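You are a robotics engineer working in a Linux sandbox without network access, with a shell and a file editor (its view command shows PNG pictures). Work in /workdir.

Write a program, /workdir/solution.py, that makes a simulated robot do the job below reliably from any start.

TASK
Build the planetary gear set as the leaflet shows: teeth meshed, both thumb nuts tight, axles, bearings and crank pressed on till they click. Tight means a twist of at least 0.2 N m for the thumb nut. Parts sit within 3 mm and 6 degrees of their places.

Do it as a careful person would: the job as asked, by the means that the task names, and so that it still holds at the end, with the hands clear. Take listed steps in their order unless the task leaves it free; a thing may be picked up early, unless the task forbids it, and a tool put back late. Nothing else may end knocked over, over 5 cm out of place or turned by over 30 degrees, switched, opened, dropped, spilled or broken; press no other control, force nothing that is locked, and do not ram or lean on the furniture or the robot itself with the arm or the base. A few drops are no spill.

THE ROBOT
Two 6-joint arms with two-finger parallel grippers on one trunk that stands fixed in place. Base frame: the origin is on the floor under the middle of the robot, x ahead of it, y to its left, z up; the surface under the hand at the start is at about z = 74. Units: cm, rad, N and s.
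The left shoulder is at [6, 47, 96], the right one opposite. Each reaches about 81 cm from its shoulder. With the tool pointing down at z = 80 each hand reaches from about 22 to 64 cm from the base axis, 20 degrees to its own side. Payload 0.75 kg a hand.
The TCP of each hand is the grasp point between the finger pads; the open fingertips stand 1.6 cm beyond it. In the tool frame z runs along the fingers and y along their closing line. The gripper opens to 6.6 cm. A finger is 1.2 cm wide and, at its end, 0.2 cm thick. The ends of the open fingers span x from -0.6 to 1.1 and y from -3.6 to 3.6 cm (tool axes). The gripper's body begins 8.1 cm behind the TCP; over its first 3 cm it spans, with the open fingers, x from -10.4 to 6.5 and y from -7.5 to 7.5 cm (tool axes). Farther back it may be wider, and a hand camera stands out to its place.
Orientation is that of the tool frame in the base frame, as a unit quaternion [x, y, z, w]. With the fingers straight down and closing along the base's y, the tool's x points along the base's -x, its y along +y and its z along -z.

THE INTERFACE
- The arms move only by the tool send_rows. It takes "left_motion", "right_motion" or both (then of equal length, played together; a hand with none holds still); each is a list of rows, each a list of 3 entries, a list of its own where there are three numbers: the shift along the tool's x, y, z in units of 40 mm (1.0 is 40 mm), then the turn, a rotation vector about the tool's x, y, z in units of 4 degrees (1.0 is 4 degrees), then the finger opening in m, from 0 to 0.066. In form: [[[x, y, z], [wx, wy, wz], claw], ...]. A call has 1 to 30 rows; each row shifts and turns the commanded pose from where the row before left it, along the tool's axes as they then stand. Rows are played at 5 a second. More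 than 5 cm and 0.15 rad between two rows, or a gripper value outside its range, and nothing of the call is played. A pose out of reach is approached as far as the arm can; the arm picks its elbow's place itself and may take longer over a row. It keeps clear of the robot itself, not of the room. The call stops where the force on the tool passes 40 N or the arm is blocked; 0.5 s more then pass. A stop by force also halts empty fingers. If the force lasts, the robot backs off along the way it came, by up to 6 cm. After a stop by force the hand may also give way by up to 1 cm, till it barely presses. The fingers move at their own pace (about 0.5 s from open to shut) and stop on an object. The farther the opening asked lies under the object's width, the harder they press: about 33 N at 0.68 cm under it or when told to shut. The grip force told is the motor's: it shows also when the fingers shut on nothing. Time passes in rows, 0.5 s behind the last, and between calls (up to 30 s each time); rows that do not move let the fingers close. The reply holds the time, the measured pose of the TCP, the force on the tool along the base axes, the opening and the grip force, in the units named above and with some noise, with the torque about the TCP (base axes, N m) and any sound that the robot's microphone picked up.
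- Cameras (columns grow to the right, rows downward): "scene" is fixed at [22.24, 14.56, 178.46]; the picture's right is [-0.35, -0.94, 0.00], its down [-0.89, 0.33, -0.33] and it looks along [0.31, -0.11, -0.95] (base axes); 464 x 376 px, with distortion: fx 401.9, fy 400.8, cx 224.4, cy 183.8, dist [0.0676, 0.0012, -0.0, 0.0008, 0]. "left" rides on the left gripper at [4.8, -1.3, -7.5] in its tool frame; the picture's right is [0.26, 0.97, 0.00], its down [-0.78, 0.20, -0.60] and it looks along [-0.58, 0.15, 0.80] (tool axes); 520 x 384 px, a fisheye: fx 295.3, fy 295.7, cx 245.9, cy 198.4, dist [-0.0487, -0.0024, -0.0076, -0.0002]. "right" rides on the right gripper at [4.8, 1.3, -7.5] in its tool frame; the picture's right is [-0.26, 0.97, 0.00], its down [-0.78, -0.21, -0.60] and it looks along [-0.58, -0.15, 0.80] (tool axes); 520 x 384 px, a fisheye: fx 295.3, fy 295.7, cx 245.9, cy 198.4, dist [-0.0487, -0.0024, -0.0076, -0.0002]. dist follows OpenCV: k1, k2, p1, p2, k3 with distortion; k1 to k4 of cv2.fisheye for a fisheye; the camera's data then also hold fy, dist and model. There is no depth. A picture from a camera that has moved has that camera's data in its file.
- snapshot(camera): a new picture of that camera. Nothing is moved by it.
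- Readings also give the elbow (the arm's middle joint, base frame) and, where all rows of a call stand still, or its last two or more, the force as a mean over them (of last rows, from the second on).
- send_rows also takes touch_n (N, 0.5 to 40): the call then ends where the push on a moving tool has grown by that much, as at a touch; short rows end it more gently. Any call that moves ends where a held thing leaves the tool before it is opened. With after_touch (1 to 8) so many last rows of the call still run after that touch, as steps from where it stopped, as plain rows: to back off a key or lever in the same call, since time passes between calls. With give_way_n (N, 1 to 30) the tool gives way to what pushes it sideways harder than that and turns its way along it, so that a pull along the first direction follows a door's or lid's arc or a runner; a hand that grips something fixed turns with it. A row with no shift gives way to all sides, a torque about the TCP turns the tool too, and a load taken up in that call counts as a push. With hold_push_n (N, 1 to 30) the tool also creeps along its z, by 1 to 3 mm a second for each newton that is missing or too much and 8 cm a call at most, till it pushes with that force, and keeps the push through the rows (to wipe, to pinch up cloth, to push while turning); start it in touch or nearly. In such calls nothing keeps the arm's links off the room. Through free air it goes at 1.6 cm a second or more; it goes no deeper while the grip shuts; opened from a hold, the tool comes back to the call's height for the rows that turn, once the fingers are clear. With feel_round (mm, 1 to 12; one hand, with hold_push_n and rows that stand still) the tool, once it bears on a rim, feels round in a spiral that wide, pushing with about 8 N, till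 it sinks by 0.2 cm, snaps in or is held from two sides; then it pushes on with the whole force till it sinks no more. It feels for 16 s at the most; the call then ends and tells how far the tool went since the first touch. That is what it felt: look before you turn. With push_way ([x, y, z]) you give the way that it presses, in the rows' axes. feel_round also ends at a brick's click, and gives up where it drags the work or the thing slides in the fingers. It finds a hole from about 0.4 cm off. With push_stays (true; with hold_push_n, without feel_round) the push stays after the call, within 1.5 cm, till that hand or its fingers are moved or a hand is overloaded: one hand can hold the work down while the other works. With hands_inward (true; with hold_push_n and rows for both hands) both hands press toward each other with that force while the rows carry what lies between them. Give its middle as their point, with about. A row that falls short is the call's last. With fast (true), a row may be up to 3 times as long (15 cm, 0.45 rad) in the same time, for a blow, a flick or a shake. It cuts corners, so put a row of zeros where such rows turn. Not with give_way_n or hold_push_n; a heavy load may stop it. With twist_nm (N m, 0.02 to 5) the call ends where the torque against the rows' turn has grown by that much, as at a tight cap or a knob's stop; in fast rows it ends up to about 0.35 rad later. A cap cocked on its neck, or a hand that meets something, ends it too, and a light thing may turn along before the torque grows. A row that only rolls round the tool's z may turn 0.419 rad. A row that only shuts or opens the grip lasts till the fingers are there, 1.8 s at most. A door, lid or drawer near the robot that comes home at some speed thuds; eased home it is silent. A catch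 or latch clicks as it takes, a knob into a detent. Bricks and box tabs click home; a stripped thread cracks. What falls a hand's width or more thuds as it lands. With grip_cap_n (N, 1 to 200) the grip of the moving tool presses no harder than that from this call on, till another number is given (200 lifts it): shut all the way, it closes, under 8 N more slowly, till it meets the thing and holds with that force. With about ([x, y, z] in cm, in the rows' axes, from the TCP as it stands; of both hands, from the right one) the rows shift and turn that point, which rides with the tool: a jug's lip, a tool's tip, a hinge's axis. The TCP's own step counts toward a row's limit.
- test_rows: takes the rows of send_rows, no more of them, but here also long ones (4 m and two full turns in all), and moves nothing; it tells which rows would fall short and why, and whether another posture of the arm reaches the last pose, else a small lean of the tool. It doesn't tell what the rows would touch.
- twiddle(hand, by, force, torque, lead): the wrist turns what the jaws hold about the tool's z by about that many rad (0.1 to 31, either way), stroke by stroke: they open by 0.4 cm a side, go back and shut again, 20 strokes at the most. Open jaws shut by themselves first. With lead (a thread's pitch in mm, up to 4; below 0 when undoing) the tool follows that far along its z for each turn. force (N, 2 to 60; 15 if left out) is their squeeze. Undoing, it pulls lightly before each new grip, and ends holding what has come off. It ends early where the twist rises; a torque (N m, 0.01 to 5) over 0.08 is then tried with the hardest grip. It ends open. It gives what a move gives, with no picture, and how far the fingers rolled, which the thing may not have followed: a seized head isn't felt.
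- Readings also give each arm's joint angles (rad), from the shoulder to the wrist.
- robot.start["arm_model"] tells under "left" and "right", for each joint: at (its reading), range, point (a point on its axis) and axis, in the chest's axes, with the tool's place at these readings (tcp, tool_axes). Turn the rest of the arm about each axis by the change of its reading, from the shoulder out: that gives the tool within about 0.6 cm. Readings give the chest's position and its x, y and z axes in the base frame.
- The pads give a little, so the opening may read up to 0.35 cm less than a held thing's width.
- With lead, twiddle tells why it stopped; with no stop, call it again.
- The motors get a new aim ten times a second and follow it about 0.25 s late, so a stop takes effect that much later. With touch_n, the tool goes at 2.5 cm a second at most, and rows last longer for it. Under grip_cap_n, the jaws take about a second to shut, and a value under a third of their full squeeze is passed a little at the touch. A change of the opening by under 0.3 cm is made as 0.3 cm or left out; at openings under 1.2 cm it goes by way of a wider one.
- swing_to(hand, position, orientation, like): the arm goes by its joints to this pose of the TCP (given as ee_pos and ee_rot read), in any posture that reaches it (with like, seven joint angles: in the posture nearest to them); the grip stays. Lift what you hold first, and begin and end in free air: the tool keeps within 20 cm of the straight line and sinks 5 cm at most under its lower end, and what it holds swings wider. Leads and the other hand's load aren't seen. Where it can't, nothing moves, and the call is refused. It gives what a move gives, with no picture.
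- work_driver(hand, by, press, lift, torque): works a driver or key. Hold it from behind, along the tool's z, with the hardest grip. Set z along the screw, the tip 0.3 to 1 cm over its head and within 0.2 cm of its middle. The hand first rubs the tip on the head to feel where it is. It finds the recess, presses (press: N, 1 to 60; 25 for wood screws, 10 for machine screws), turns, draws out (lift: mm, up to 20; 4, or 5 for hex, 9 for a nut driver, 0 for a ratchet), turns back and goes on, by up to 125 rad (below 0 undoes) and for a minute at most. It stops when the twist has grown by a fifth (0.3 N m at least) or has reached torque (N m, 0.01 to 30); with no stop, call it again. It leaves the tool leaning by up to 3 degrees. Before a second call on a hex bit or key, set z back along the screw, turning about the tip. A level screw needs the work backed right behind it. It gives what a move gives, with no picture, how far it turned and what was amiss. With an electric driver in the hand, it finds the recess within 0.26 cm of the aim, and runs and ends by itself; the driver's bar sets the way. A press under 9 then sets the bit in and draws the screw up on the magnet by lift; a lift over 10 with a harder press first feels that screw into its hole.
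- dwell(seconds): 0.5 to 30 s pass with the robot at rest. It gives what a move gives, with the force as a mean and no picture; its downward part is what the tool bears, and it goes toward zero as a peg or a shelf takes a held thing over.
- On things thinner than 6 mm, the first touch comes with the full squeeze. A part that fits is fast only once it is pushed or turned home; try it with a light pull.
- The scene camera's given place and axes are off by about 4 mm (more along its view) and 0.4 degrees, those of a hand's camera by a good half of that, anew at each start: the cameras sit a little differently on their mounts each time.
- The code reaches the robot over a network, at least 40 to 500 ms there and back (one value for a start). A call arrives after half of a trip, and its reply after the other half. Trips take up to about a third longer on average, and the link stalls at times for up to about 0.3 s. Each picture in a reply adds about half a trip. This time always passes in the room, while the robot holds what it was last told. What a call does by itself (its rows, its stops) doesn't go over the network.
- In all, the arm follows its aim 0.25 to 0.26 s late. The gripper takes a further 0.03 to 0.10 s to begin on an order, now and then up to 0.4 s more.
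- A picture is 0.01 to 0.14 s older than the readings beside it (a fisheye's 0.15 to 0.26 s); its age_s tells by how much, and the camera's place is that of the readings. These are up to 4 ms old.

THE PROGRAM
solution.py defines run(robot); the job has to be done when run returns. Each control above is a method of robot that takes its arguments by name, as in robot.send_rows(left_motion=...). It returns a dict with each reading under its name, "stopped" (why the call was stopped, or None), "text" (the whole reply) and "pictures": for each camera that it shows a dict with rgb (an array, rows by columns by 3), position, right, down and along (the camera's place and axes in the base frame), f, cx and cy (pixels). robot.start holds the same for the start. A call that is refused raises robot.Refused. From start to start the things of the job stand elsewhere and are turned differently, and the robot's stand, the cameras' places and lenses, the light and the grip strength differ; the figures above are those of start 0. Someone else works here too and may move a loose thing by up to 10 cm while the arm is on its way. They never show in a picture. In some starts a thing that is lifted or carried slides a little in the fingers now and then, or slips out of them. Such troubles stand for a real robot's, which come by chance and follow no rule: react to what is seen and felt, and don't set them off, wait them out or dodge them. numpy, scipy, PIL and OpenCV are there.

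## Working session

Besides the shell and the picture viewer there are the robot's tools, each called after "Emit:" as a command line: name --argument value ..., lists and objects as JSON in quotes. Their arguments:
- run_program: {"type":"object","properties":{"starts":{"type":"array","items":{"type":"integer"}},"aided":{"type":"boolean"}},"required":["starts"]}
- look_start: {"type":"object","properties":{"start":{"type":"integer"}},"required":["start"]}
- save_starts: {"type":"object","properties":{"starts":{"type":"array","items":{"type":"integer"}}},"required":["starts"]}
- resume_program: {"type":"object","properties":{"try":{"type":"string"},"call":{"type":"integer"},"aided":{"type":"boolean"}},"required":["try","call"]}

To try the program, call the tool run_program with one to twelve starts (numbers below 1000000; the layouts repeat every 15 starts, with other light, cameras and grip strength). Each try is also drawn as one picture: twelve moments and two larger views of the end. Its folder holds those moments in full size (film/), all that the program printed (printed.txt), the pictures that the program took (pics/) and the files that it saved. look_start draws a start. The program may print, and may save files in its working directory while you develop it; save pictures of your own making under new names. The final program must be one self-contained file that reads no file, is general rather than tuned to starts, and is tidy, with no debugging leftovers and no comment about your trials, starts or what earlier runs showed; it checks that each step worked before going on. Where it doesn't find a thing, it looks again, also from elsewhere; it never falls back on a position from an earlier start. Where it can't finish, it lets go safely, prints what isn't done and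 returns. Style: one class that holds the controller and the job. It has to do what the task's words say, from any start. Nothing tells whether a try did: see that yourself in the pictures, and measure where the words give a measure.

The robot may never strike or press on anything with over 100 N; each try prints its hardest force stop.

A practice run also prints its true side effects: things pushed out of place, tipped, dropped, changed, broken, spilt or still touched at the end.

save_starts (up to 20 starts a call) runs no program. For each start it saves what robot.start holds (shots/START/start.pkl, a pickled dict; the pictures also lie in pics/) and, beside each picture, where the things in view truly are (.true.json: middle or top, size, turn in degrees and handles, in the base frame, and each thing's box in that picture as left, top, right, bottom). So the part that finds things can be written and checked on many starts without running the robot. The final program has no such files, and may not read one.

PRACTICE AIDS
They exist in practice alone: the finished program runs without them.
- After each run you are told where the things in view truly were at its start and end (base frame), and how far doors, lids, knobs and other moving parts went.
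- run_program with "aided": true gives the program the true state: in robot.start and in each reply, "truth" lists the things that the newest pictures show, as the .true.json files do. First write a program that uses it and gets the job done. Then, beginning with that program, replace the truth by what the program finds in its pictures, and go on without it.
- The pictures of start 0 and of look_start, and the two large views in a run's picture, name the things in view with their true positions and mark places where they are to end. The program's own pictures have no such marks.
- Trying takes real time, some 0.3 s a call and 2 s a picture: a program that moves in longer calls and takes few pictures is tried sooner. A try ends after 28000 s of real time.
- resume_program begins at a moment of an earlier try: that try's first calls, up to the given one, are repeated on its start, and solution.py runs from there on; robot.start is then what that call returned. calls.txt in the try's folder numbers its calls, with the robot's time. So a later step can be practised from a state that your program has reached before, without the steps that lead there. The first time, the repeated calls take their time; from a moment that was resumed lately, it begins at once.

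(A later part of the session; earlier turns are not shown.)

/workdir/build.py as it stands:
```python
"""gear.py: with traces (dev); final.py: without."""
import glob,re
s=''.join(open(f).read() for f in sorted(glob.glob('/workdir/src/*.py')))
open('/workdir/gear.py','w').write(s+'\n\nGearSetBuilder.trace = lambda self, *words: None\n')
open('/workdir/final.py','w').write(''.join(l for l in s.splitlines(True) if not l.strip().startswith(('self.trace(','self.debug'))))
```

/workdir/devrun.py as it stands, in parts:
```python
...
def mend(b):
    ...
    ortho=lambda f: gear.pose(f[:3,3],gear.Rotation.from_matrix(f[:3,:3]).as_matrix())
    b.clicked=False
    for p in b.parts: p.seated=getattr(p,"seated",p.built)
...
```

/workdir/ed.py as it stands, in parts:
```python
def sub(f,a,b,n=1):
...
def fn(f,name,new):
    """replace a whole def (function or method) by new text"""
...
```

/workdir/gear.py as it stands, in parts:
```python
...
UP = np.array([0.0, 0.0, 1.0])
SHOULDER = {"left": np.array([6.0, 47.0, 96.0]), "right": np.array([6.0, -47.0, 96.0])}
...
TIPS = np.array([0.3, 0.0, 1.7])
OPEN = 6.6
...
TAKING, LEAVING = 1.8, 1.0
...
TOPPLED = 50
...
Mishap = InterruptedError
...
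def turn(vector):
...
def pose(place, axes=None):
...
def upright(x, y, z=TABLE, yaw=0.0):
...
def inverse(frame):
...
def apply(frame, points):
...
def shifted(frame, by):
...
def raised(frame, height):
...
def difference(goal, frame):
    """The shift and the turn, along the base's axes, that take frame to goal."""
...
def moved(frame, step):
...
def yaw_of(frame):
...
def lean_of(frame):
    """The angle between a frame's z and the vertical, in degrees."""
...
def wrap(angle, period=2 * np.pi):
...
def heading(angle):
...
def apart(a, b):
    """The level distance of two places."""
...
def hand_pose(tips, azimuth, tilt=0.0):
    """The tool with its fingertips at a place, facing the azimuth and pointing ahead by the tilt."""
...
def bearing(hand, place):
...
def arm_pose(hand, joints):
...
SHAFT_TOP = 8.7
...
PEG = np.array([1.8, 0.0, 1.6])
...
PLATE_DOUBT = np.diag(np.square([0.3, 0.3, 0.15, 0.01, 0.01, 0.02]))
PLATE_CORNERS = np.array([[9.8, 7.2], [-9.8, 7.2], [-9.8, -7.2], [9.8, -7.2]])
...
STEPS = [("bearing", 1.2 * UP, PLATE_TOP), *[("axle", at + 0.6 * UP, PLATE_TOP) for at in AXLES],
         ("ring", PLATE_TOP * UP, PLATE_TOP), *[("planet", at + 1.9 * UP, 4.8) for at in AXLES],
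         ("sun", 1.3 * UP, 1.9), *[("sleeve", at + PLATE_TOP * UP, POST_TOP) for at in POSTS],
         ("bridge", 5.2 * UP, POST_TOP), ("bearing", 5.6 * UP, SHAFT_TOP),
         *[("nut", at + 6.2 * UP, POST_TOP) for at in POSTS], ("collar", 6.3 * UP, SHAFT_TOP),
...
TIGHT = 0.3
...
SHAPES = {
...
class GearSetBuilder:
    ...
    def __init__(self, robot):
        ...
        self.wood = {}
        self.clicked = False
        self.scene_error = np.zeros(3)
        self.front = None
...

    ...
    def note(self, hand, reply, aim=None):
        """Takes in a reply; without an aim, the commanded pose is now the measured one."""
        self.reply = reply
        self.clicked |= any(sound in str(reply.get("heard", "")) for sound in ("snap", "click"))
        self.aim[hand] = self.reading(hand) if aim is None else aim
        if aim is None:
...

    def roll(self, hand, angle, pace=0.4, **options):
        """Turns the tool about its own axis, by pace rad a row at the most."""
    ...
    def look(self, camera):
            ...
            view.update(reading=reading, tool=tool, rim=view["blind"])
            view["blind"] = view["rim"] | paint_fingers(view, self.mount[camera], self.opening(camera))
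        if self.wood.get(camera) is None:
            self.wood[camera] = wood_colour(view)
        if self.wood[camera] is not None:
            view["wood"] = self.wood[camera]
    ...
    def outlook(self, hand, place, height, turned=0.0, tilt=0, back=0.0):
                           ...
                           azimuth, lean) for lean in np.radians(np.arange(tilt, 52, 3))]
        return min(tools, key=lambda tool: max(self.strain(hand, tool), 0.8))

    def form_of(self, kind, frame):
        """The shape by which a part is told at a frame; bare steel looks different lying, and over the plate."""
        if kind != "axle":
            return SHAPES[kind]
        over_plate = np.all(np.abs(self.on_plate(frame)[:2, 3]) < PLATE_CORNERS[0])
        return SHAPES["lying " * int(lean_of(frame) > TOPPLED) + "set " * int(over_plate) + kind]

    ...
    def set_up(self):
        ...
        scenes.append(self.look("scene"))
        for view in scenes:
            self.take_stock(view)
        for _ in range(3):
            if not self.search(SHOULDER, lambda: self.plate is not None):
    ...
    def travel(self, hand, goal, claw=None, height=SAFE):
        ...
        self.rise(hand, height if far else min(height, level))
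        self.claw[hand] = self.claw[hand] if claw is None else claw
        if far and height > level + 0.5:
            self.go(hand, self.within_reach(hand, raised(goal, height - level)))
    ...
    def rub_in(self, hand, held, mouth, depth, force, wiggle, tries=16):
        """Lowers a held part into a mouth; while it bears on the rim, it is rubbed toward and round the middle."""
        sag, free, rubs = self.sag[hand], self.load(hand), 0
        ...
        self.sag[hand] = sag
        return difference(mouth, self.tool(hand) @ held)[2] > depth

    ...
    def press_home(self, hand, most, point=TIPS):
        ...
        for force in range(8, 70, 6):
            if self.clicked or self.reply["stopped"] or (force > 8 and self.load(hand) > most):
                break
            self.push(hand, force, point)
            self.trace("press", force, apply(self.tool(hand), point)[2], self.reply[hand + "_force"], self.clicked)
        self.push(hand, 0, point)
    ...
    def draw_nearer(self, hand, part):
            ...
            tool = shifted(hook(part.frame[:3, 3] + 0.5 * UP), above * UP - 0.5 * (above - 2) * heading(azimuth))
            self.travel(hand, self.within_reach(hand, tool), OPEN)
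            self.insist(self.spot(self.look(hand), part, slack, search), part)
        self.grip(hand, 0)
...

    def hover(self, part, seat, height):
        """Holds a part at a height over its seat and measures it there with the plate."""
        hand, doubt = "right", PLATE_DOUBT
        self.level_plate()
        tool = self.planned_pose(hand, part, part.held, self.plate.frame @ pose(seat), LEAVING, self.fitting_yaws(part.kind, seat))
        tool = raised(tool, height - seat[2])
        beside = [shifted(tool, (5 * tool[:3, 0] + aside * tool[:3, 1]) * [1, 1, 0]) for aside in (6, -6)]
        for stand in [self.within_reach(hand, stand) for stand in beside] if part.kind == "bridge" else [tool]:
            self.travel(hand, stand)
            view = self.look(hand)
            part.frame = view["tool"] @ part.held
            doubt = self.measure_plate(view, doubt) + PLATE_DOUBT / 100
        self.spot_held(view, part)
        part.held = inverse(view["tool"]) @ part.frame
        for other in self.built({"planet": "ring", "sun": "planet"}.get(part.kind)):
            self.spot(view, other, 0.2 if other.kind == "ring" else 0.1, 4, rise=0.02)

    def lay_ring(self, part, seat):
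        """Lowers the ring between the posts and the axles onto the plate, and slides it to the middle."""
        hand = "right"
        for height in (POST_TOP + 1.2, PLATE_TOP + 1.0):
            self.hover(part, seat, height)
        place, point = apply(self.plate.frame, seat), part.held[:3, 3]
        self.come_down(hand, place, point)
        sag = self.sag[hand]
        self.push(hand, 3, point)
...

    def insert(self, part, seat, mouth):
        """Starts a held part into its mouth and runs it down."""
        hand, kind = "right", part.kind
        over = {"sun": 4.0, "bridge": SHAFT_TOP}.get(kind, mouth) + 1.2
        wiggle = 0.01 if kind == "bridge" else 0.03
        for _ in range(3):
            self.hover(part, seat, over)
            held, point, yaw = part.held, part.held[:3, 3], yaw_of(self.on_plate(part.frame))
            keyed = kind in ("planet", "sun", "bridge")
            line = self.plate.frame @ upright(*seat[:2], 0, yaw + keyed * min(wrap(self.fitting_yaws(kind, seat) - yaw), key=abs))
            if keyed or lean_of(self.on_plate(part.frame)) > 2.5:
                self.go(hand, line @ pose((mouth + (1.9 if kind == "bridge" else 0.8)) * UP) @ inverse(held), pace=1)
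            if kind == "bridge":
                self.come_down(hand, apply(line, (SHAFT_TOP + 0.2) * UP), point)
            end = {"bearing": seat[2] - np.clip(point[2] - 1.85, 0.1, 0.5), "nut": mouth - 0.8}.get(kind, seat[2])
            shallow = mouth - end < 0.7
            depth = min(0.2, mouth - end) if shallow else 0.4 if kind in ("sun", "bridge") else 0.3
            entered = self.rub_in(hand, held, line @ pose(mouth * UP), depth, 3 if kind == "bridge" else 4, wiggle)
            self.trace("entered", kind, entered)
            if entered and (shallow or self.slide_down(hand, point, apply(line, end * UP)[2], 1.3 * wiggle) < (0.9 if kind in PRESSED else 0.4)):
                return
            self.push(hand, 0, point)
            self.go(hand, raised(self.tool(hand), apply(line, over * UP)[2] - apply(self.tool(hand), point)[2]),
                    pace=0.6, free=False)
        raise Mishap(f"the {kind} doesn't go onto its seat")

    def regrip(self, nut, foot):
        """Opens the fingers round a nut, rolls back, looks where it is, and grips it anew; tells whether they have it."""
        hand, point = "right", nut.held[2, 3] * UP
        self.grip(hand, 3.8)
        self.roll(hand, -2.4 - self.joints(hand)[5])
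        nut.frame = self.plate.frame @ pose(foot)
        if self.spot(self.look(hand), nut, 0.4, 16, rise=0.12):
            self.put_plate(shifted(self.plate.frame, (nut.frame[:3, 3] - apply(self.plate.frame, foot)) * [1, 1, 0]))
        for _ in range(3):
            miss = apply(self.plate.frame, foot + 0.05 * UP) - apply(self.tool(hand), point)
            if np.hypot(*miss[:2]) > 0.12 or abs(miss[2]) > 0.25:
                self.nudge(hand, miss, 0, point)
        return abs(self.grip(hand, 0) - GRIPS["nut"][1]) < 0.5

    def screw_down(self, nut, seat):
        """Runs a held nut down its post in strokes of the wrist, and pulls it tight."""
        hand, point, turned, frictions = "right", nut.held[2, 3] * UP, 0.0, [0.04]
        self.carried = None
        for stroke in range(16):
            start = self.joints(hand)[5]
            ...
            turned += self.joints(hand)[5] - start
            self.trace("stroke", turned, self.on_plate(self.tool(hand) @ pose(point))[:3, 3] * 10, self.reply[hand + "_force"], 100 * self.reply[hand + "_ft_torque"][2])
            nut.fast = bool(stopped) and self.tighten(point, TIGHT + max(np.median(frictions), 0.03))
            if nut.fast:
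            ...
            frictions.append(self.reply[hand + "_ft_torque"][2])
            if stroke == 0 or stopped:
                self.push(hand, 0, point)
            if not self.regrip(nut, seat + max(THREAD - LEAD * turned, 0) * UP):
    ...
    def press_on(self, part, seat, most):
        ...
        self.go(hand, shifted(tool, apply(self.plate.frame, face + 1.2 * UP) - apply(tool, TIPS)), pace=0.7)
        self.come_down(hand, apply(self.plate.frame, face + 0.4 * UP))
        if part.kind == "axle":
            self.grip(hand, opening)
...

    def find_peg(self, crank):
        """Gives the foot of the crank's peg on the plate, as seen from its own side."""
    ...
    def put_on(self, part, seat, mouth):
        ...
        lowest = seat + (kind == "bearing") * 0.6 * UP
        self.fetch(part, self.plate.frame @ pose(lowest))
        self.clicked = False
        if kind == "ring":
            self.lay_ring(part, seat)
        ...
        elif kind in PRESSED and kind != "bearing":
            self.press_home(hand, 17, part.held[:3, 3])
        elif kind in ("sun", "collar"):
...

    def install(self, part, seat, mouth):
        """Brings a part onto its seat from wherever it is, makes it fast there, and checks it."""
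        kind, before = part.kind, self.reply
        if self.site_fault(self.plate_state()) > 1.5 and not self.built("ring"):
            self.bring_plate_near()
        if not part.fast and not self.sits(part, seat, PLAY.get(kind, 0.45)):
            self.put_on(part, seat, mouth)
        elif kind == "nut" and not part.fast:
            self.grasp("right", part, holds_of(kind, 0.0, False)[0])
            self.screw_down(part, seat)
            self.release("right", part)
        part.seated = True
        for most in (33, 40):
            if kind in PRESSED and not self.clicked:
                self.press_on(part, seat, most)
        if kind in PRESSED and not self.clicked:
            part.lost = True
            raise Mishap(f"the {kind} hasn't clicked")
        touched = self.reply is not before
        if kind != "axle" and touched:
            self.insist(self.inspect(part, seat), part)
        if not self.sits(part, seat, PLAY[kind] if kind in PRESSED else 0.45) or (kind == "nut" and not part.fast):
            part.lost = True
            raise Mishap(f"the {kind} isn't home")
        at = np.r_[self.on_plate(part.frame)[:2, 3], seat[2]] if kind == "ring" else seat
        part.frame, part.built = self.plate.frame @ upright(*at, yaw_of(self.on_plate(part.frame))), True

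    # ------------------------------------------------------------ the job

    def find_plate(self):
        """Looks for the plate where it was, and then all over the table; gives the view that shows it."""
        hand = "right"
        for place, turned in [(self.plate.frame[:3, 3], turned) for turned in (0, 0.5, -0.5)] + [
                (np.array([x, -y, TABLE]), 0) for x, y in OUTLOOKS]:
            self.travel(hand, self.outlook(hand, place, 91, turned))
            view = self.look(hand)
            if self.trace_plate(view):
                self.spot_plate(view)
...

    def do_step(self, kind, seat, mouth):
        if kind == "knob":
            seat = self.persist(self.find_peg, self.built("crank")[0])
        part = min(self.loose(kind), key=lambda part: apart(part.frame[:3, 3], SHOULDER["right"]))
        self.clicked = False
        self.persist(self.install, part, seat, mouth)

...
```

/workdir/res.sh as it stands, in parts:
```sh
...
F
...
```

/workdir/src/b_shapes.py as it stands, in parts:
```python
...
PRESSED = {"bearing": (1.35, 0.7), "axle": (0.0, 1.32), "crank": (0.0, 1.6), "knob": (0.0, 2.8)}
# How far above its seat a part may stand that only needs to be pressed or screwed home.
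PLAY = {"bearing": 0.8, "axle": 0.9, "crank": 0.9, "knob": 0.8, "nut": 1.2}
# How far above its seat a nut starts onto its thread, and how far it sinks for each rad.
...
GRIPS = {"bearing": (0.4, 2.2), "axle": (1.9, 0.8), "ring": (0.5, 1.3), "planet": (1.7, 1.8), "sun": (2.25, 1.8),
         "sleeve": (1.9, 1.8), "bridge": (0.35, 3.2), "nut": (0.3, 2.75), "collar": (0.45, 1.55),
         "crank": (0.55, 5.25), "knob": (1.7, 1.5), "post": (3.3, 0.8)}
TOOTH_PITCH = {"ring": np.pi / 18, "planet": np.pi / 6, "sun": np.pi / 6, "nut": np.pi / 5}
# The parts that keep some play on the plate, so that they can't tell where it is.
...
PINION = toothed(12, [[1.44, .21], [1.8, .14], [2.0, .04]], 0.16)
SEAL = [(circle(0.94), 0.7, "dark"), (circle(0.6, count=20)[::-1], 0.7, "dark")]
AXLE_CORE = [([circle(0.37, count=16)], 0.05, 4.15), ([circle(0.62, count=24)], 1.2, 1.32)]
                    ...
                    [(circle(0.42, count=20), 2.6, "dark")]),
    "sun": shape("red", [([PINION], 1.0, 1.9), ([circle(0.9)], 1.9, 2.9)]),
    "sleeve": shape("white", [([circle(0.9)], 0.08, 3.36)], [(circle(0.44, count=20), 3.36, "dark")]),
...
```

```bash
cd /workdir && cp -r src src_042 && cat > e1.py <<'E'
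from ed import *
# ---- shapes
sub('b','''# How far above its seat a part may stand that only needs to be pressed or screwed home.
PLAY = {"bearing": 0.8, "axle": 0.9, "crank": 0.9, "knob": 0.8, "nut": 1.2}''',
'''# How far above its seat a part may seem to stand that is home, or only needs to be pressed or screwed home.
HOME = 0.35
PLAY = {"bearing": 0.8, "axle": 0.9, "crank": 0.9, "knob": 0.8, "nut": 1.2, "sun": 0.15}''')
sub('b','"nut": (0.3, 2.75)','"nut": (0.55, 2.75)')
sub('b','''    "sun": shape("red", [([PINION], 1.0, 1.9), ([circle(0.9)], 1.9, 2.9)]),''',
'''    "sun": shape("red", SUN_BODY),
    "set sun": shape("red", SUN_BODY, [(circle(0.37, count=16), 7.35, "any")]),''')
sub('b','''SEAL = [''','''SUN_BODY = [([PINION], 1.0, 1.9), ([circle(0.9)], 1.9, 2.9)]
SEAL = [''')
# ---- control
sub('d','self.clicked = False\n        self.scene_error','self.clicks_due = 0\n        self.scene_error')
sub('d','''        self.reply = reply
        self.clicked |= any(sound in str(reply.get("heard", "")) for sound in ("snap", "click"))
''','''        self.reply, heard = reply, str(reply.get("heard", ""))
        self.clicks_due = max(self.clicks_due + heard.count("pop") - heard.count("snap") - heard.count("click"), 0)
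''')
sub('d','''        """Takes in a reply; without an aim, the commanded pose is now the measured one."""''',
'''        """Takes in a reply; without an aim, the commanded pose is now the measured one.

        A part that is heard to pop off has to click home once more.
        """''')
sub('d','''            view["blind"] = view["rim"] | paint_fingers(view, self.mount[camera], self.opening(camera))
''','''            view["blind"] = view["rim"] | paint_fingers(view, self.mount[camera], self.opening(camera))
            if self.carried:
                self.carried.frame = tool @ self.carried.held
''')
sub('d','''        return min(tools, key=lambda tool: max(self.strain(hand, tool), 0.8))''',
'''        return self.within_reach(hand, min(tools, key=lambda tool: max(self.strain(hand, tool), 0.8)))''')
fn('d','form_of','''
    def form_of(self, kind, frame):
        """The shape by which a part is told at a frame; bare steel looks different lying, and over the plate."""
        over_plate = self.plate is not None and np.all(np.abs(self.on_plate(frame)[:2, 3]) < PLATE_CORNERS[0])
        return SHAPES.get("lying " * int(lean_of(frame) > TOPPLED) + "set " * int(over_plate) + kind, SHAPES[kind])
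''')
sub('d','''        for view in scenes:
            self.take_stock(view)
''','''        self.take_stock(scenes[-1])
''')
sub('d','''    def roll(self, hand, angle''','''    def true_up_roll(self, hand):
        """The roll doesn't sag; what seems so in free air is an error that a stop has left in the commanded pose."""
        error = np.r_[np.zeros(5), self.sag[hand][5]]
        if abs(error[5]) > 0.015:
            self.aim[hand] = arm_pose(hand, self.motor_joints(hand, self.aim[hand]) - error)
            self.sag[hand] = self.sag[hand] - error

    def roll(self, hand, angle''')
# ---- hand
sub('e','''        self.claw[hand] = self.claw[hand] if claw is None else claw
''','''        self.true_up_roll(hand)
        self.claw[hand] = self.claw[hand] if claw is None else claw
''')
sub('e','''        """Lowers a held part into a mouth; while it bears on the rim, it is rubbed toward and round the middle."""''',
'''        """Lowers a held part into a mouth, and gives the depth reached.

        While the part bears on the rim, it is rubbed toward and round the middle.
        """''')
sub('e','return difference(mouth, self.tool(hand) @ held)[2] > depth','return difference(mouth, self.tool(hand) @ held)[2]')
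sub('e','if self.clicked or self.reply["stopped"]','if not self.clicks_due or self.reply["stopped"]')
sub('e','self.reply[hand + "_force"], self.clicked)','self.reply[hand + "_force"], self.clicks_due)')
# ---- job
fn('g','hover','''
    def hover(self, part, seat, height):
        """Holds a part at a height over its seat and measures it there with the plate.

        The bridge would hide its seats, so it is held to one side of them and then to the other.
        """
        hand, yaws = "right", self.fitting_yaws(part.kind, seat)
        self.level_plate()
        tool = self.planned_pose(hand, part, part.held, self.plate.frame @ pose(seat), LEAVING, yaws)
        stands = [raised(tool, height - seat[2])]
        if part.kind == "bridge":
            shifts = [(5 * tool[:3, 0] + aside * tool[:3, 1]) * [1, 1, 0] for aside in (4.5, -4.5)]
            stands = [self.within_reach(hand, shifted(stands[0], shift)) for shift in shifts]
        self.travel(hand, stands[0])
        view = self.look(hand)
        doubt = self.measure_plate(view)
        for stand in stands[1:]:
            self.travel(hand, stand)
            view = self.look(hand)
            self.spot_plate(view, doubt + PLATE_DOUBT / 100)
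        self.spot_held(view, part)
        part.held = inverse(view["tool"]) @ part.frame
        for other in self.built({"planet": "ring", "sun": "planet"}.get(part.kind)):
            self.spot(view, other, 0.2 if other.kind == "ring" else 0.1, 4, rise=0.02)
''')
fn('g','insert','''
    def insert(self, part, seat, mouth):
        """Starts a held part into its mouth and runs it down; a miss turns the knob's peg away, so it gets one try."""
        hand, kind = "right", part.kind
        over = {"sun": 4.0, "bridge": SHAFT_TOP}.get(kind, mouth) + 1.2
        keyed, wiggle = kind in ("planet", "sun", "bridge"), 0.01 if kind == "bridge" else 0.03
        for _ in range(1 if kind == "knob" else 3):
            self.hover(part, seat, over)
            held, point, frame = part.held, part.held[:3, 3], self.on_plate(part.frame)
            yaw = yaw_of(frame) + keyed * min(wrap(self.fitting_yaws(kind, seat) - yaw_of(frame)), key=abs)
            line = self.plate.frame @ upright(*seat[:2], 0, yaw)
            if keyed or lean_of(frame) > 2.5 or apart(frame[:3, 3], seat) > 0.8:
                self.go(hand, line @ pose((mouth + (1.9 if kind == "bridge" else 0.8)) * UP) @ inverse(held), pace=1)
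            if kind == "bridge":
                self.come_down(hand, apply(line, (SHAFT_TOP + 0.2) * UP), point)
            end = {"bearing": seat[2] - np.clip(point[2] - 1.85, 0.1, 0.5), "nut": mouth - 0.8}.get(kind, seat[2])
            shallow = mouth - end < 0.7
            enough = min(0.2, mouth - end) if shallow else 0.4 if kind == "bridge" else 0.3
            depth = self.rub_in(hand, held, line @ pose(mouth * UP), 0.4 if kind == "sun" else enough,
                                3 if kind == "bridge" else 4, wiggle)
            self.trace("entered", kind, depth > enough, 10 * depth)
            if depth > enough:
                rest = 0 if shallow else self.slide_down(hand, point, apply(line, end * UP)[2], 1.3 * wiggle)
                if rest < (0.9 if kind in PRESSED else 0.4):
                    return
            self.push(hand, 0, point)
            lift = apply(line, over * UP)[2] - apply(self.tool(hand), point)[2]
            self.go(hand, raised(self.tool(hand), lift), pace=0.6, free=False)
        raise Mishap(f"the {kind} doesn't go onto its seat")
''')
fn('g','regrip','''
    def regrip(self, nut, foot):
        """Opens the fingers round a nut, rolls back, looks where it is and grips it; tells whether they have it."""
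        hand = "right"
        self.grip(hand, 3.8)
        tool, place = self.tool(hand), apply(self.plate.frame, foot)
        if lean_of(tool) < 177.5 or apply(tool, NUT_FOOT)[2] < place[2] - 0.25:
            axes = turn(np.cross(UP, tool[:3, 2])) @ tool[:3, :3]
            self.go(hand, pose(np.r_[apply(tool, NUT_FOOT)[:2], place[2] + 0.1], axes) @ pose(-NUT_FOOT), pace=0.5)
        self.roll(hand, -2.4 - self.joints(hand)[5])
        nut.frame = self.plate.frame @ pose(foot)
        if self.spot(self.look(hand), nut, 0.4, 16, rise=0.12):
            self.put_plate(shifted(self.plate.frame, (nut.frame[:3, 3] - place) * [1, 1, 0]))
        for _ in range(3):
            miss = apply(self.plate.frame, foot) - apply(self.tool(hand), NUT_FOOT)
            if np.hypot(*miss[:2]) > 0.12 or abs(miss[2]) > 0.17:
                self.nudge(hand, miss, 0, NUT_FOOT)
        return abs(self.grip(hand, 0) - GRIPS["nut"][1]) < 0.5
''')
sub('g','hand, point, turned, frictions = "right", nut.held[2, 3] * UP, 0.0, [0.04]','hand, turned, frictions = "right", 0.0, [0.04]')
sub('g','self.on_plate(self.tool(hand) @ pose(point))[:3, 3] * 10, self.reply[hand + "_force"], 100','self.on_plate(self.tool(hand) @ pose(TIPS * UP))[:3, 3] * 10, round(180 - lean_of(self.tool(hand)), 1), self.reply[hand + "_force"], 100')
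sub('g','self.tighten(point, TIGHT','self.tighten(TIGHT')
sub('g','''            if stroke == 0 or stopped:
                self.push(hand, 0, point)''','''            if stroke == 0 or stopped:
                self.push(hand, 0, NUT_FOOT)''')
fn('g','tighten','''
    def tighten(self, twist):
        """Turns a nut on in small steps, pressing the plate down so that it stays; tells whether it got tight."""
        hand, twists = "right", [0.0]
        self.push(hand, 14, NUT_FOOT)
        while len(twists) <= 10 and abs(self.opening(hand) - GRIPS["nut"][1]) < 0.5:
            if np.mean(twists[-2:]) > twist:
                self.push(hand, 0, NUT_FOOT)
                return True
            twists.append(self.roll(hand, 0.05, rest=2)[hand + "_ft_torque"][2])
            self.trace("tight", 100 * self.reply[hand + "_ft_torque"][2], self.reply[hand + "_force"], 10 * self.on_plate(self.tool(hand) @ pose(TIPS * UP))[2, 3])
        return False
''')
sub('b','''TOOTH_PITCH = {''','''# Where in the tool frame a nut's foot is held for screwing, so that the fingertips stay clear of the bridge.
NUT_FOOT = (TIPS[2] + 0.6) * UP
TOOTH_PITCH = {''')
sub('g','''        self.come_down(hand, apply(self.plate.frame, face + 0.4 * UP))
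        if part.kind == "axle":''','''        if part.kind == "bearing":
            rim = pose(apply(self.plate.frame, face + 0.6 * UP), tool[:3, :3])
            self.rub_in(hand, pose(TIPS), rim, 0.22, 4, 0.02)
        else:
            self.come_down(hand, apply(self.plate.frame, face + 0.4 * UP))
        if part.kind == "axle":''')
fn('g','find_peg','''
    def find_peg(self, knob):
        """Gives the foot of the crank's peg on the plate, as seen from its own side with the knob out of the way."""
        hand, crank = "right", self.built("crank")[0]
        if knob.frame[2, 3] > crank.frame[2, 3]:
            self.fetch(knob, knob.frame)
            self.put_down()
        top = apply(crank.frame, PEG[2] * UP)
        azimuth = facing = bearing(hand, top)
        for attempt in range(4):
            self.travel(hand, hand_pose(top + 2 * UP - 5 * heading(azimuth), azimuth), OPEN)
            view = self.look(hand)
            self.measure_plate(view)
            angle, score = peg_turn(view, crank.frame)
            self.trace("peg", np.degrees(wrap(angle)), score)
            crank.frame = crank.frame @ upright(0, 0, 0, angle)
            if attempt and abs(wrap(angle)) < 0.15:
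                return apply(self.on_plate(crank.frame), PEG)
            azimuth = facing + np.clip(wrap(yaw_of(crank.frame) + np.pi - facing), -1.7, 1.7) + 0.2 * attempt
        raise Mishap("the crank's peg isn't to be seen")
''')
sub('g','''        self.fetch(part, self.plate.frame @ pose(lowest))
        self.clicked = False
''','''        self.fetch(part, self.plate.frame @ pose(lowest))
''')
sub('g','self.press_home(hand, 17, part.held[:3, 3])','self.press_home(hand, 0 if kind == "knob" else 17, part.held[:3, 3])')
fn('g','install','''
    def install(self, part, seat, mouth):
        """Brings a part onto its seat from wherever it is, makes it fast there, and checks it.

        Axles and the knob are checked by their click alone, other pressed parts by their click and a look.
        """
        kind, before = part.kind, self.reply
        if self.site_fault(self.plate_state()) > 1.5 and not self.built("ring"):
            self.bring_plate_near()
        if kind in PRESSED:
            part.fast = not self.clicks_due
        if kind == "knob" and not part.fast:
            seat = self.find_peg(part)
        if not part.fast and not self.sits(part, seat, PLAY.get(kind, HOME)):
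            self.put_on(part, seat, mouth)
        elif kind == "nut" and not part.fast:
            self.grasp("right", part, holds_of(kind, 0.0, False)[0])
            self.screw_down(part, seat)
            self.release("right", part)
        part.seated = True
        for most in (33, 40):
            if kind in PRESSED and self.clicks_due:
                self.press_on(part, seat, most)
        if kind in ("axle", "knob"):
            part.lost = bool(self.clicks_due)
        elif self.reply is not before:
            self.insist(self.inspect(part, seat), part)
        if kind in PRESSED:
            home = not self.clicks_due
        else:
            home = part.fast and self.sits(part, seat, HOME) if kind == "nut" else self.sits(part, seat, PLAY.get(kind, HOME))
        if not home:
            part.fast, part.strayed = False, True
            raise Mishap(f"the {kind} isn't home")
        at = np.r_[self.on_plate(part.frame)[:2, 3], seat[2]] if kind in ("ring", "knob") else seat
        part.frame, part.built = self.plate.frame @ upright(*at, yaw_of(self.on_plate(part.frame))), True
''')
fn('h','do_step','''
    def do_step(self, kind, seat, mouth):
        part = min(self.loose(kind), key=lambda part: apart(part.frame[:3, 3], SHOULDER["right"]))
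        self.clicks_due += kind in PRESSED
        self.persist(self.install, part, seat, mouth)
''')
sub('h','self.travel(hand, self.within_reach(hand, tool), OPEN)\n            views','self.travel(hand, tool, OPEN)\n            views')
E
python3 e1.py && sed -i 's/    b.clicked=False/    b.clicks_due=0/' devrun.py && python3 build.py && grep -n clicked src/*.py *.py | grep -v "^gear\|^final\|^e1" | head; cat mock.py | head -70
```

```text
e2.py:63:sub('d','self.clicks = 0','self.clicked = False')
e2.py:64:sub('d','self.clicks += any(','self.clicked |= any(')
e3.py:12:s=s.replace("    F=b.plate.frame; b.plate","    b.clicked=False\n    for p in b.parts:\n        for k,v in vars(gear.new_part('',None)).items():\n            if not hasattr(p,k): setattr(p,k,v)\n    F=b.plate.frame; b.plate"); open('devrun.py','w').write(s)
mock.py:34:    def home(h,most,point=TIPS): G.press_home(b,h,8,point) if 0 else None; b.clicked=most>20
"""Ideal robot without vision: runs the job from a 'site' checkpoint to find planning faults and name errors."""
import sys; sys.path.insert(0,'/workdir')
import gear; from gear import *
from devrun import load,mend
import pickle,glob,traceback,time,io,contextlib
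class Robot:
    class Refused(Exception): pass
    def __init__(s,b): s.b=b; s.cmd={h:b.aim[h].copy() for h in SHOULDER}; s.w={h:6.6 for h in SHOULDER}; s.n=0; s.part=None; s.j5=9; s.low=9; s.turns=0; s.tz=0
    def send_rows(s,**kw):
        b=s.b; s.n+=1; h='left' if 'left_motion' in kw else 'right'; r=dict(b.reply,stopped=None,text='',heard='')
        for t,w,c in kw[h+'_motion']:
            assert np.linalg.norm(t)*4<=5.01 and 0<=c<=.0661
            s.cmd[h]=s.cmd[h]@pose(4*np.array(t),turn(np.radians(4*np.array(w)))); j=arm_joints(h,s.cmd[h]); assert j is not None,'unreachable'
            s.j5=min(s.j5,j[4]); assert np.all(j>JOINT_LOW-.02) and np.all(j<JOINT_HIGH+.02),('limit',j)
        m=arm_pose(h,j-b.sag[h]-b.lead[h]) if b.sag[h] is not None else s.cmd[h]
        r[h+'_ee_pos']=m[:3,3].tolist(); r[h+'_ee_rot']=Rotation.from_matrix(m[:3,:3]).as_quat().tolist()
        r[h+'_gripper_width']=max(c*100,(GRIPS[s.part.kind][1]-.15) if s.part is not None and c==0 else 0); r[h+'_force']=[0,0,0]
        r[h+'_ft_torque']=[0,0,.5 if s.turns>2 else 0]
        if 'twist_nm' in kw:
            s.turns+=1
            if s.turns>2: r['stopped']='twist'; s.cmd[h]=m
        return r
def make(run,ck='site'):
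    n,st=pickle.load(open(f'/workdir/runs/{run}/ck_{ck}.pkl','rb')); b=GearSetBuilder.__new__(GearSetBuilder); b.__dict__.update(st); mend(b)
    b.robot=R=Robot(b); log=[]; b.trace=lambda *a: log.append(a); b.log=log
    b.look=lambda h: dict(tool=b.tool(h)); b.spot=lambda *a,**k: True; b.spot_held=lambda *a: None
    b.measure_plate=lambda v,d=PLATE_DOUBT: d; b.trace_plate=lambda v: True; b.spot_plate=lambda *a: None; b.take_stock=lambda v: None
    b.locate=lambda part,views,place,reach: (part.frame,.9)
    gear.peg_turn=lambda v,c: (0.,1.)
    G=GearSetBuilder
    def grasp(h,part,held):
        R.part=part; R.turns=0; G.grasp(b,h,part,held); log.append(('clear',part.kind,clearance(apply(b.tool(h),hand_points(h,min(GRIPS[part.kind][1]+TAKING,OPEN))),b.others(part))))
    def pull(*a): R.part=new_part('post',None); G.pull(b,*a)
    def home(h,most,point=TIPS): G.press_home(b,h,8,point) if 0 else None; b.clicked=most>20
    def push(h,force,point=TIPS,wiggle=0): return G.push(b,h,0,point,wiggle)
    b.grasp=grasp; b.press_home=home; b.push=push; b.pull=pull
    return b
if __name__=='__main__':
    for run in sys.argv[1:]:
        b=make(run,'setup'); t0=time.time(); k=-1
        try:
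            b.bring_plate_near()
            for k,step in enumerate(STEPS): b.do_step(*step)
            b.park(); res='ok'
        except Exception as e: res=traceback.format_exc()[-700:]
        tilts=' '.join('%s%d'%(a[1][:2],round(a[4])) for a in b.log if a[0]=='gripped' and a[4]>10)
        print(run,k,res,b.robot.n,'j5 %.2f'%b.robot.j5,'%.0fs'%(time.time()-t0),tilts,[(a[1],round(float(a[2]),2)) for a in b.log if a[0]=='clear' and a[2]<.3],flush=True)
```

```bash
cd /workdir && sed -i 's/G.press_home(b,h,8,point) if 0 else None; b.clicked=most>20/b.clicks_due*=most<20/' mock.py
(timeout 500 python3 mock.py 042_start31 042_start48 & timeout 500 python3 mock.py 042_start78 042_start63; wait) 2>&1 | cut -c1-600
```

```text
042_start31 6 ^^^^^^^^^^^^^^^^^^^^^^^^^^^^^^^^^^^^^^^^^^
  File "/workdir/gear.py", line 1023, in go
    return self.drive(hand, path, **options)
           ~~~~~~~~~~^^^^^^^^^^^^^^^^^^^^^^^
  File "/workdir/gear.py", line 1001, in drive
    reply = self.play(hand, aims, rest, **options)
  File "/workdir/gear.py", line 980, in play
    reply = self.robot.send_rows(**{hand + "_motion": rows}, **options)
  File "/workdir/mock.py", line 14, in send_rows
    s.j5=min(s.j5,j[4]); assert np.all(j>JOINT_LOW-.02) and np.all(j<JOINT_HIGH+.02),('limit',j)
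                                ^^^^^^^^^^^^^^^^^^^^^^^^^^^^^^^^^^^^^^^^^^^^^^^^^^^^
AssertionError: ('limit', array([-0.44,  1.25,  2.31, -2.94,  0.19,  1.24]))
 299 j5 0.04 7s be12 ax24 ax20 ax24 ax28 ri24 []
042_start78 6 ^^^^^^^^^^^^^^^^^^^^^^^^^^^^^^^^^^^^^^^^^^
  File "/workdir/gear.py", line 1023, in go
    return self.drive(hand, path, **options)
           ~~~~~~~~~~^^^^^^^^^^^^^^^^^^^^^^^
  File "/workdir/gear.py", line 1001, in drive
    reply = self.play(hand, aims, rest, **options)
  File "/workdir/gear.py", line 980, in play
    reply = self.robot.send_rows(**{hand + "_motion": rows}, **options)
  File "/workdir/mock.py", line 14, in send_rows
    s.j5=min(s.j5,j[4]); assert np.all(j>JOINT_LOW-.02) and np.all(j<JOINT_HIGH+.02),('limit',j)
                                ^^^^^^^^^^^^^^^^^^^^^^^^^^^^^^^^^^^^^^^^^^^^^^^^^^^^
AssertionError: ('limit', array([-0.35,  1.01,  2.52, -3.1 ,  0.17,  1.76]))
 296 j5 0.02 8s ax16 ax24 ax28 ax24 ri20 []
042_start48 6 ^^^^^^^^^^^^^^^^^^^^^^^^^^^^^^^^^^^^^^^^^^
  File "/workdir/gear.py", line 1023, in go
    return self.drive(hand, path, **options)
           ~~~~~~~~~~^^^^^^^^^^^^^^^^^^^^^^^
  File "/workdir/gear.py", line 1001, in drive
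    reply = self.play(hand, aims, rest, **options)
  File "/workdir/gear.py", line 980, in play
    reply = self.robot.send_rows(**{hand + "_motion": rows}, **options)
  File "/workdir/mock.py", line 14, in send_rows
    s.j5=min(s.j5,j[4]); assert np.all(j>JOINT_LOW-.02) and np.all(j<JOINT_HIGH+.02),('limit',j)
                                ^^^^^^^^^^^^^^^^^^^^^^^^^^^^^^^^^^^^^^^^^^^^^^^^^^^^
AssertionError: ('limit', array([-0.22,  1.19,  2.37, -3.08,  0.27,  1.73]))
 300 j5 0.06 7s ax20 ax24 ax28 ax24 ri20 []
Trying again: a pose is out of reach.
Trying again: a pose is out of reach.
Trying again: a pose is out of reach.
Trying again: a pose is out of reach.
Trying again: a pose is out of reach.
Trying again: a pose is out of reach.
Trying again: a pose is out of reach.
Trying again: a pose is out of reach.
042_start63 12 Traceback (most recent call last):
  File "/workdir/mock.py", line 43, in <module>
    for k,step in enumerate(STEPS): b.do_step(*step)
                                    ~~~~~~~~~^^^^^^^
  File "/workdir/gear.py", line 2119, in do_step
    self.persist(self.install, part, seat, mouth)
    ~~~~~~~~~~~~^^^^^^^^^^^^^^^^^^^^^^^^^^^^^^^^^
  File "/workdir/gear.py", line 2114, in persist
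    raise RuntimeError(f"the {part.kind} can't be handled")
RuntimeError: the sleeve can't be handled
 646 j5 0.38 18s ax16 ax24 ax28 ax24 pl12 pl12 pl12 pl12 pl12 pl12 pl12 pl12 su16 []
```

```bash
cd /workdir && cat > t15.py <<'E'
from mock import *
b=make(sys.argv[1],'setup')
G=GearSetBuilder
def go(h,goal,**k):
    b.log.append(('go',h,[f.name for f in traceback.extract_stack()[-5:-1]],apply(goal,TIPS),b.joints_for(h,goal),b.sag[h]*1000)); return G.go(b,h,goal,**k)
b.go=go
try:
    b.bring_plate_near()
    for k,step in enumerate(STEPS): b.do_step(*step)
except Exception as e:
    print(k,repr(e))
    for l in b.log[-int(sys.argv[2]):]: print(*l)
E
python3 t15.py 042_start31 10 | cut -c1-220; python3 t15.py 042_start63 40 | cut -c1-220 | grep -v MISHAP | tail -14
```

```text
6 AssertionError(('limit', array([-0.44,  1.25,  2.31, -2.94,  0.19,  1.24])))
go right ['put_on', 'lay_ring', 'hover', 'travel'] [ 47.33 -34.11  86.52] [ 0.23  0.18  2.04  0.31  0.56 -0.62] [ -0.34 -10.59  11.23  -2.12  -8.53  -4.5 ]
lay [ 0.   -0.   -0.45] [0, 0, 0]
go right ['persist', 'install', 'put_on', 'release'] [ 46.29 -53.36  96.59] [-0.26 -0.07  1.98  0.28  0.84 -1.07] [ -0.34 -10.59  11.23  -2.12  -8.53  -4.5 ]
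go right ['persist', 'install', 'inspect', 'travel'] [ 44.41 -19.49  85.  ] [0.62 0.52 1.47 0.   1.15 0.01] [ -0.34 -10.59  11.23  -2.12  -8.53  -4.5 ]
OFF ring [ 0.  0. -0.]
fetch planet -inf
pass planet 6.998199358616084
go right ['travel', 'park', 'travel', 'rise'] [ 44.41 -19.49  87.  ] [0.62 0.5  1.45 0.   1.2  0.01] [ -0.34 -10.59  11.23  -2.12  -8.53  -4.5 ]
go right ['grasp', 'travel', 'park', 'travel'] [ 32. -46.  94.] [ 0.04 -0.25  2.2   0.    1.2   0.05] [ -0.34 -10.59  11.23  -2.12  -8.53  -4.5 ]
go left ['grasp', 'grasp', 'travel', 'rise'] [44.59 66.02 87.  ] [-0.56  0.48  1.49  0.23  1.37 -1.47] [  949.7  -2512.5   2501.98  -467.79  -159.42  1607.22]
go right ['put_down', 'set_down', 'travel', 'rise'] [ 48.76 -10.97  85.99] [ 0.7   0.78  0.97 -0.    1.31 -0.02] [ -0.19 -14.39   9.83  -1.47 -11.09   2.91]
go right ['persist', 'put_down', 'set_down', 'travel'] [ 48.84 -10.91  85.99] [ 0.7   0.79  0.96 -0.    1.32 -0.02] [ -0.19 -14.39   9.83  -1.47 -11.09   2.91]
go right ['persist', 'put_down', 'set_down', 'release'] [ 48.83 -10.91  87.76] [ 0.7   0.78  0.91 -0.    1.38 -0.02] [ -0.19 -14.39   9.83  -1.47 -11.09   2.91]
fetch sleeve 7.7577398109602695
go right ['take', 'grasp', 'grasp', 'travel'] [ 56.08 -43.52  87.  ] [ 0.08  0.55  1.35 -0.01  1.16  0.12] [ -0.19 -14.39   9.83  -1.47 -11.09   2.91]
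go right ['take', 'grasp', 'grasp', 'travel'] [ 56.08 -43.52  83.  ] [ 0.08  0.6   1.41 -0.01  1.05  0.12] [ -0.19 -14.39   9.83  -1.47 -11.09   2.91]
go right ['take', 'grasp', 'grasp', 'travel'] [ 56.42 -43.52  77.12] [ 0.08  0.71  1.42 -0.01  0.93  0.12] [ -0.19 -14.39   9.83  -1.47 -11.09   2.91]
gripped sleeve [ 0.    0.   -0.73] 1.6500000000000001 4.000000000000028
clear sleeve 3.999681086245911
go right ['install', 'put_on', 'fetch', 'take'] [ 56.42 -43.52  78.49] [ 0.08  0.69  1.42 -0.01  0.96  0.12] [ -0.19 -14.39   9.83  -1.48 -11.09   2.91]
go right ['insert', 'hover', 'travel', 'rise'] [ 56.42 -43.52  87.  ] [ 0.08  0.56  1.33 -0.01  1.17  0.12] [ -0.19 -14.39   9.83  -1.48 -11.09   2.91]
go right ['put_on', 'insert', 'hover', 'travel'] [ 48.76 -10.97  87.  ] [ 0.7   0.78  0.95 -0.    1.34 -0.02] [ -0.19 -14.39   9.83  -1.48 -11.09   2.91]
go right ['put_on', 'insert', 'hover', 'travel'] [ 48.76 -10.97  84.99] [ 0.7   0.79  0.99 -0.    1.29 -0.02] [ -0.19 -14.39   9.83  -1.48 -11.09   2.91]
go right ['persist', 'install', 'put_on', 'insert'] [41.1  21.58 93.59] None [ -0.19 -14.39   9.83  -1.48 -11.09   2.91]
```

```bash
cd /workdir && python3 - <<'E'
s=open('mock.py').read()
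s=s.replace("    b.look=lambda h: dict(tool=b.tool(h)); ","""    def look(h):
        if b.carried: b.carried.frame=b.tool(h)@b.carried.held
        return dict(tool=b.tool(h))
    b.look=look; """)
open('mock.py','w').write(s)
E
(timeout 500 python3 mock.py 042_start31 042_start48 042_start40 & timeout 500 python3 mock.py 042_start78 042_start63 042_start57; wait) 2>&1 | cut -c1-600
```

```text
042_start31 6 ^^^^^^^^^^^^^^^^^^^^^^^^^^^^^^^^^^^^^^^^^^
  File "/workdir/gear.py", line 1023, in go
    return self.drive(hand, path, **options)
           ~~~~~~~~~~^^^^^^^^^^^^^^^^^^^^^^^
  File "/workdir/gear.py", line 1001, in drive
    reply = self.play(hand, aims, rest, **options)
  File "/workdir/gear.py", line 980, in play
    reply = self.robot.send_rows(**{hand + "_motion": rows}, **options)
  File "/workdir/mock.py", line 14, in send_rows
    s.j5=min(s.j5,j[4]); assert np.all(j>JOINT_LOW-.02) and np.all(j<JOINT_HIGH+.02),('limit',j)
                                ^^^^^^^^^^^^^^^^^^^^^^^^^^^^^^^^^^^^^^^^^^^^^^^^^^^^
AssertionError: ('limit', array([-0.44,  1.25,  2.31, -2.94,  0.19,  1.24]))
 290 j5 0.04 8s be12 ax24 ax20 ax24 ax28 ri24 []
042_start78 6 ^^^^^^^^^^^^^^^^^^^^^^^^^^^^^^^^^^^^^^^^^^
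  File "/workdir/gear.py", line 1023, in go
    return self.drive(hand, path, **options)
           ~~~~~~~~~~^^^^^^^^^^^^^^^^^^^^^^^
  File "/workdir/gear.py", line 1001, in drive
    reply = self.play(hand, aims, rest, **options)
  File "/workdir/gear.py", line 980, in play
    reply = self.robot.send_rows(**{hand + "_motion": rows}, **options)
  File "/workdir/mock.py", line 14, in send_rows
    s.j5=min(s.j5,j[4]); assert np.all(j>JOINT_LOW-.02) and np.all(j<JOINT_HIGH+.02),('limit',j)
                                ^^^^^^^^^^^^^^^^^^^^^^^^^^^^^^^^^^^^^^^^^^^^^^^^^^^^
AssertionError: ('limit', array([-0.35,  1.01,  2.52, -3.1 ,  0.17,  1.76]))
 287 j5 0.02 8s ax16 ax24 ax28 ax24 ri20 []
042_start48 6 ^^^^^^^^^^^^^^^^^^^^^^^^^^^^^^^^^^^^^^^^^^
  File "/workdir/gear.py", line 1023, in go
    return self.drive(hand, path, **options)
           ~~~~~~~~~~^^^^^^^^^^^^^^^^^^^^^^^
  File "/workdir/gear.py", line 1001, in drive
    reply = self.play(hand, aims, rest, **options)
  File "/workdir/gear.py", line 980, in play
    reply = self.robot.send_rows(**{hand + "_motion": rows}, **options)
  File "/workdir/mock.py", line 14, in send_rows
    s.j5=min(s.j5,j[4]); assert np.all(j>JOINT_LOW-.02) and np.all(j<JOINT_HIGH+.02),('limit',j)
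                                ^^^^^^^^^^^^^^^^^^^^^^^^^^^^^^^^^^^^^^^^^^^^^^^^^^^^
AssertionError: ('limit', array([-0.22,  1.19,  2.37, -3.08,  0.27,  1.73]))
 289 j5 0.06 8s ax20 ax24 ax28 ax24 ri20 []
042_start40 6 ^^^^^^^^^^^^^^^^^^^^^^^^^^^^^^^^^^^^^^^^^^
  File "/workdir/gear.py", line 1023, in go
    return self.drive(hand, path, **options)
           ~~~~~~~~~~^^^^^^^^^^^^^^^^^^^^^^^
  File "/workdir/gear.py", line 1001, in drive
    reply = self.play(hand, aims, rest, **options)
  File "/workdir/gear.py", line 980, in play
    reply = self.robot.send_rows(**{hand + "_motion": rows}, **options)
  File "/workdir/mock.py", line 14, in send_rows
    s.j5=min(s.j5,j[4]); assert np.all(j>JOINT_LOW-.02) and np.all(j<JOINT_HIGH+.02),('limit',j)
                                ^^^^^^^^^^^^^^^^^^^^^^^^^^^^^^^^^^^^^^^^^^^^^^^^^^^^
AssertionError: ('limit', array([-0.24,  1.23,  2.41, -3.11,  0.22,  1.53]))
 271 j5 0.12 7s be12 ax24 ax20 ax28 ax28 ri24 []
042_start63 19 ok 782 j5 0.38 15s ax16 ax24 ax28 ax24 pl12 pl12 pl12 pl12 pl12 pl12 pl12 pl12 su16 be12 kn12 []
042_start57 6 ^^^^^^^^^^^^^^^^^^^^^^^^^^^^^^^^^^^^^^^^^^
  File "/workdir/gear.py", line 1023, in go
    return self.drive(hand, path, **options)
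           ~~~~~~~~~~^^^^^^^^^^^^^^^^^^^^^^^
  File "/workdir/gear.py", line 1001, in drive
    reply = self.play(hand, aims, rest, **options)
  File "/workdir/gear.py", line 980, in play
    reply = self.robot.send_rows(**{hand + "_motion": rows}, **options)
  File "/workdir/mock.py", line 14, in send_rows
    s.j5=min(s.j5,j[4]); assert np.all(j>JOINT_LOW-.02) and np.all(j<JOINT_HIGH+.02),('limit',j)
                                ^^^^^^^^^^^^^^^^^^^^^^^^^^^^^^^^^^^^^^^^^^^^^^^^^^^^
AssertionError: ('limit', array([-0.24,  0.59,  2.26, -3.1 ,  0.73,  2.09]))
 270 j5 0.20 7s be16 ax24 ax20 ax28 ax32 []
```

```bash
cd /workdir && python3 - <<'E'
s=open('mock.py').read()
s=s.replace("m=arm_pose(h,j-b.sag[h]-b.lead[h]) if b.sag[h] is not None else s.cmd[h]","m=arm_pose(h,j-s.sag[h]-b.lead[h])")
s=s.replace("def __init__(s,b): s.b=b;","def __init__(s,b): s.b=b; s.sag={h:b.sag[h].copy() for h in SHOULDER};")
open('mock.py','w').write(s)
import pickle,glob,numpy as np
for d in sorted(glob.glob('runs/042*/ck_setup.pkl')): print(np.round(1000*pickle.load(open(d,'rb'))[1]['sag']['left']))
E
(timeout 500 python3 mock.py 042_start31 042_start48 042_start40 & timeout 500 python3 mock.py 042_start78 042_start63 042_start57; wait) 2>&1 | cut -c1-600
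```

```text
[ 10.  -2.  -5. -24.   7.  18.]
[ 11.   2.  -8. -24.  11.  26.]
[  5.   4.  -6. -20.   0.  13.]
[ 10.  -1.  -4. -23.   5.  24.]
[  6.   6.  -8. -19.  -0.  15.]
[ 12.  -7.  -2. -24.  11.  26.]
[ 12.   2.  -6. -24.   6.  24.]
[ 10.   0. -11. -22.  12.  21.]
[  6.   5. -11. -22.   9.  16.]
[  6.   7. -12. -20.   9.  14.]
[ 14.   2.  -4. -20.   5.  22.]
042_start78 19 ok 783 j5 0.39 16s ax16 ax24 ax28 ax24 pl12 pl12 pl12 pl16 pl12 pl16 pl12 pl16 su16 be12 kn12 []
042_start31 19 ok 786 j5 0.23 16s be12 ax24 ax20 ax24 ax28 pl12 pl12 pl12 pl16 pl12 pl16 pl20 pl16 be16 []
042_start63 19 ok 782 j5 0.38 15s ax16 ax24 ax28 ax24 pl12 pl12 pl12 pl12 pl12 pl12 pl12 pl12 su16 be12 kn12 []
042_start48 19 ok 784 j5 0.38 15s ax20 ax24 ax28 ax24 pl12 pl12 pl12 pl12 pl12 pl12 pl12 pl12 su16 be12 kn12 []
042_start40 19 ok 764 j5 0.20 15s be12 ax24 ax20 ax28 ax28 pl12 pl12 pl12 pl16 pl12 pl16 pl12 pl16 br12 be16 []
042_start57 19 ok 771 j5 0.20 16s be16 ax24 ax20 ax28 ax32 pl16 pl16 pl20 pl16 pl16 pl16 pl20 pl16 su12 be20 []
```

```bash
cd /workdir && cat > e2.py <<'E'
from ed import *
fn('d','true_up_roll','''
    def true_up_aim(self, hand):
        """Sag doesn't turn the tool about the vertical; what seems so is an error that a stop has left in the aim."""
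        error = self.jacobian(hand, TIPS)[5] @ self.sag[hand]
        if abs(error) > 0.02:
            before = self.motor_joints(hand, self.aim[hand])
            self.aim[hand] = moved(self.aim[hand], np.r_[np.zeros(5), -error])
            self.sag[hand] = self.sag[hand] + self.motor_joints(hand, self.aim[hand]) - before
            self.trace("trued", hand, 1000 * error, 1000 * self.sag[hand])
''')
sub('e','self.true_up_roll(hand)','self.true_up_aim(hand)')
E
python3 e2.py; ./res.sh; (timeout 500 python3 mock.py 042_start31 & timeout 500 python3 mock.py 042_start57; wait) 2>&1 | cut -c1-300; cat solution.py
```

```text
042_start31 19 ok 786 j5 0.23 15s be12 ax24 ax20 ax24 ax28 pl12 pl12 pl12 pl16 pl12 pl16 pl20 pl16 be16 []
042_start57 19 ok 771 j5 0.20 16s be16 ax24 ax20 ax28 ax32 pl16 pl16 pl20 pl16 pl16 pl16 pl20 pl16 su12 be20 []
import sys; sys.path.insert(0,'/workdir')
from job import drive
def run(robot): drive(robot,None,99)
```

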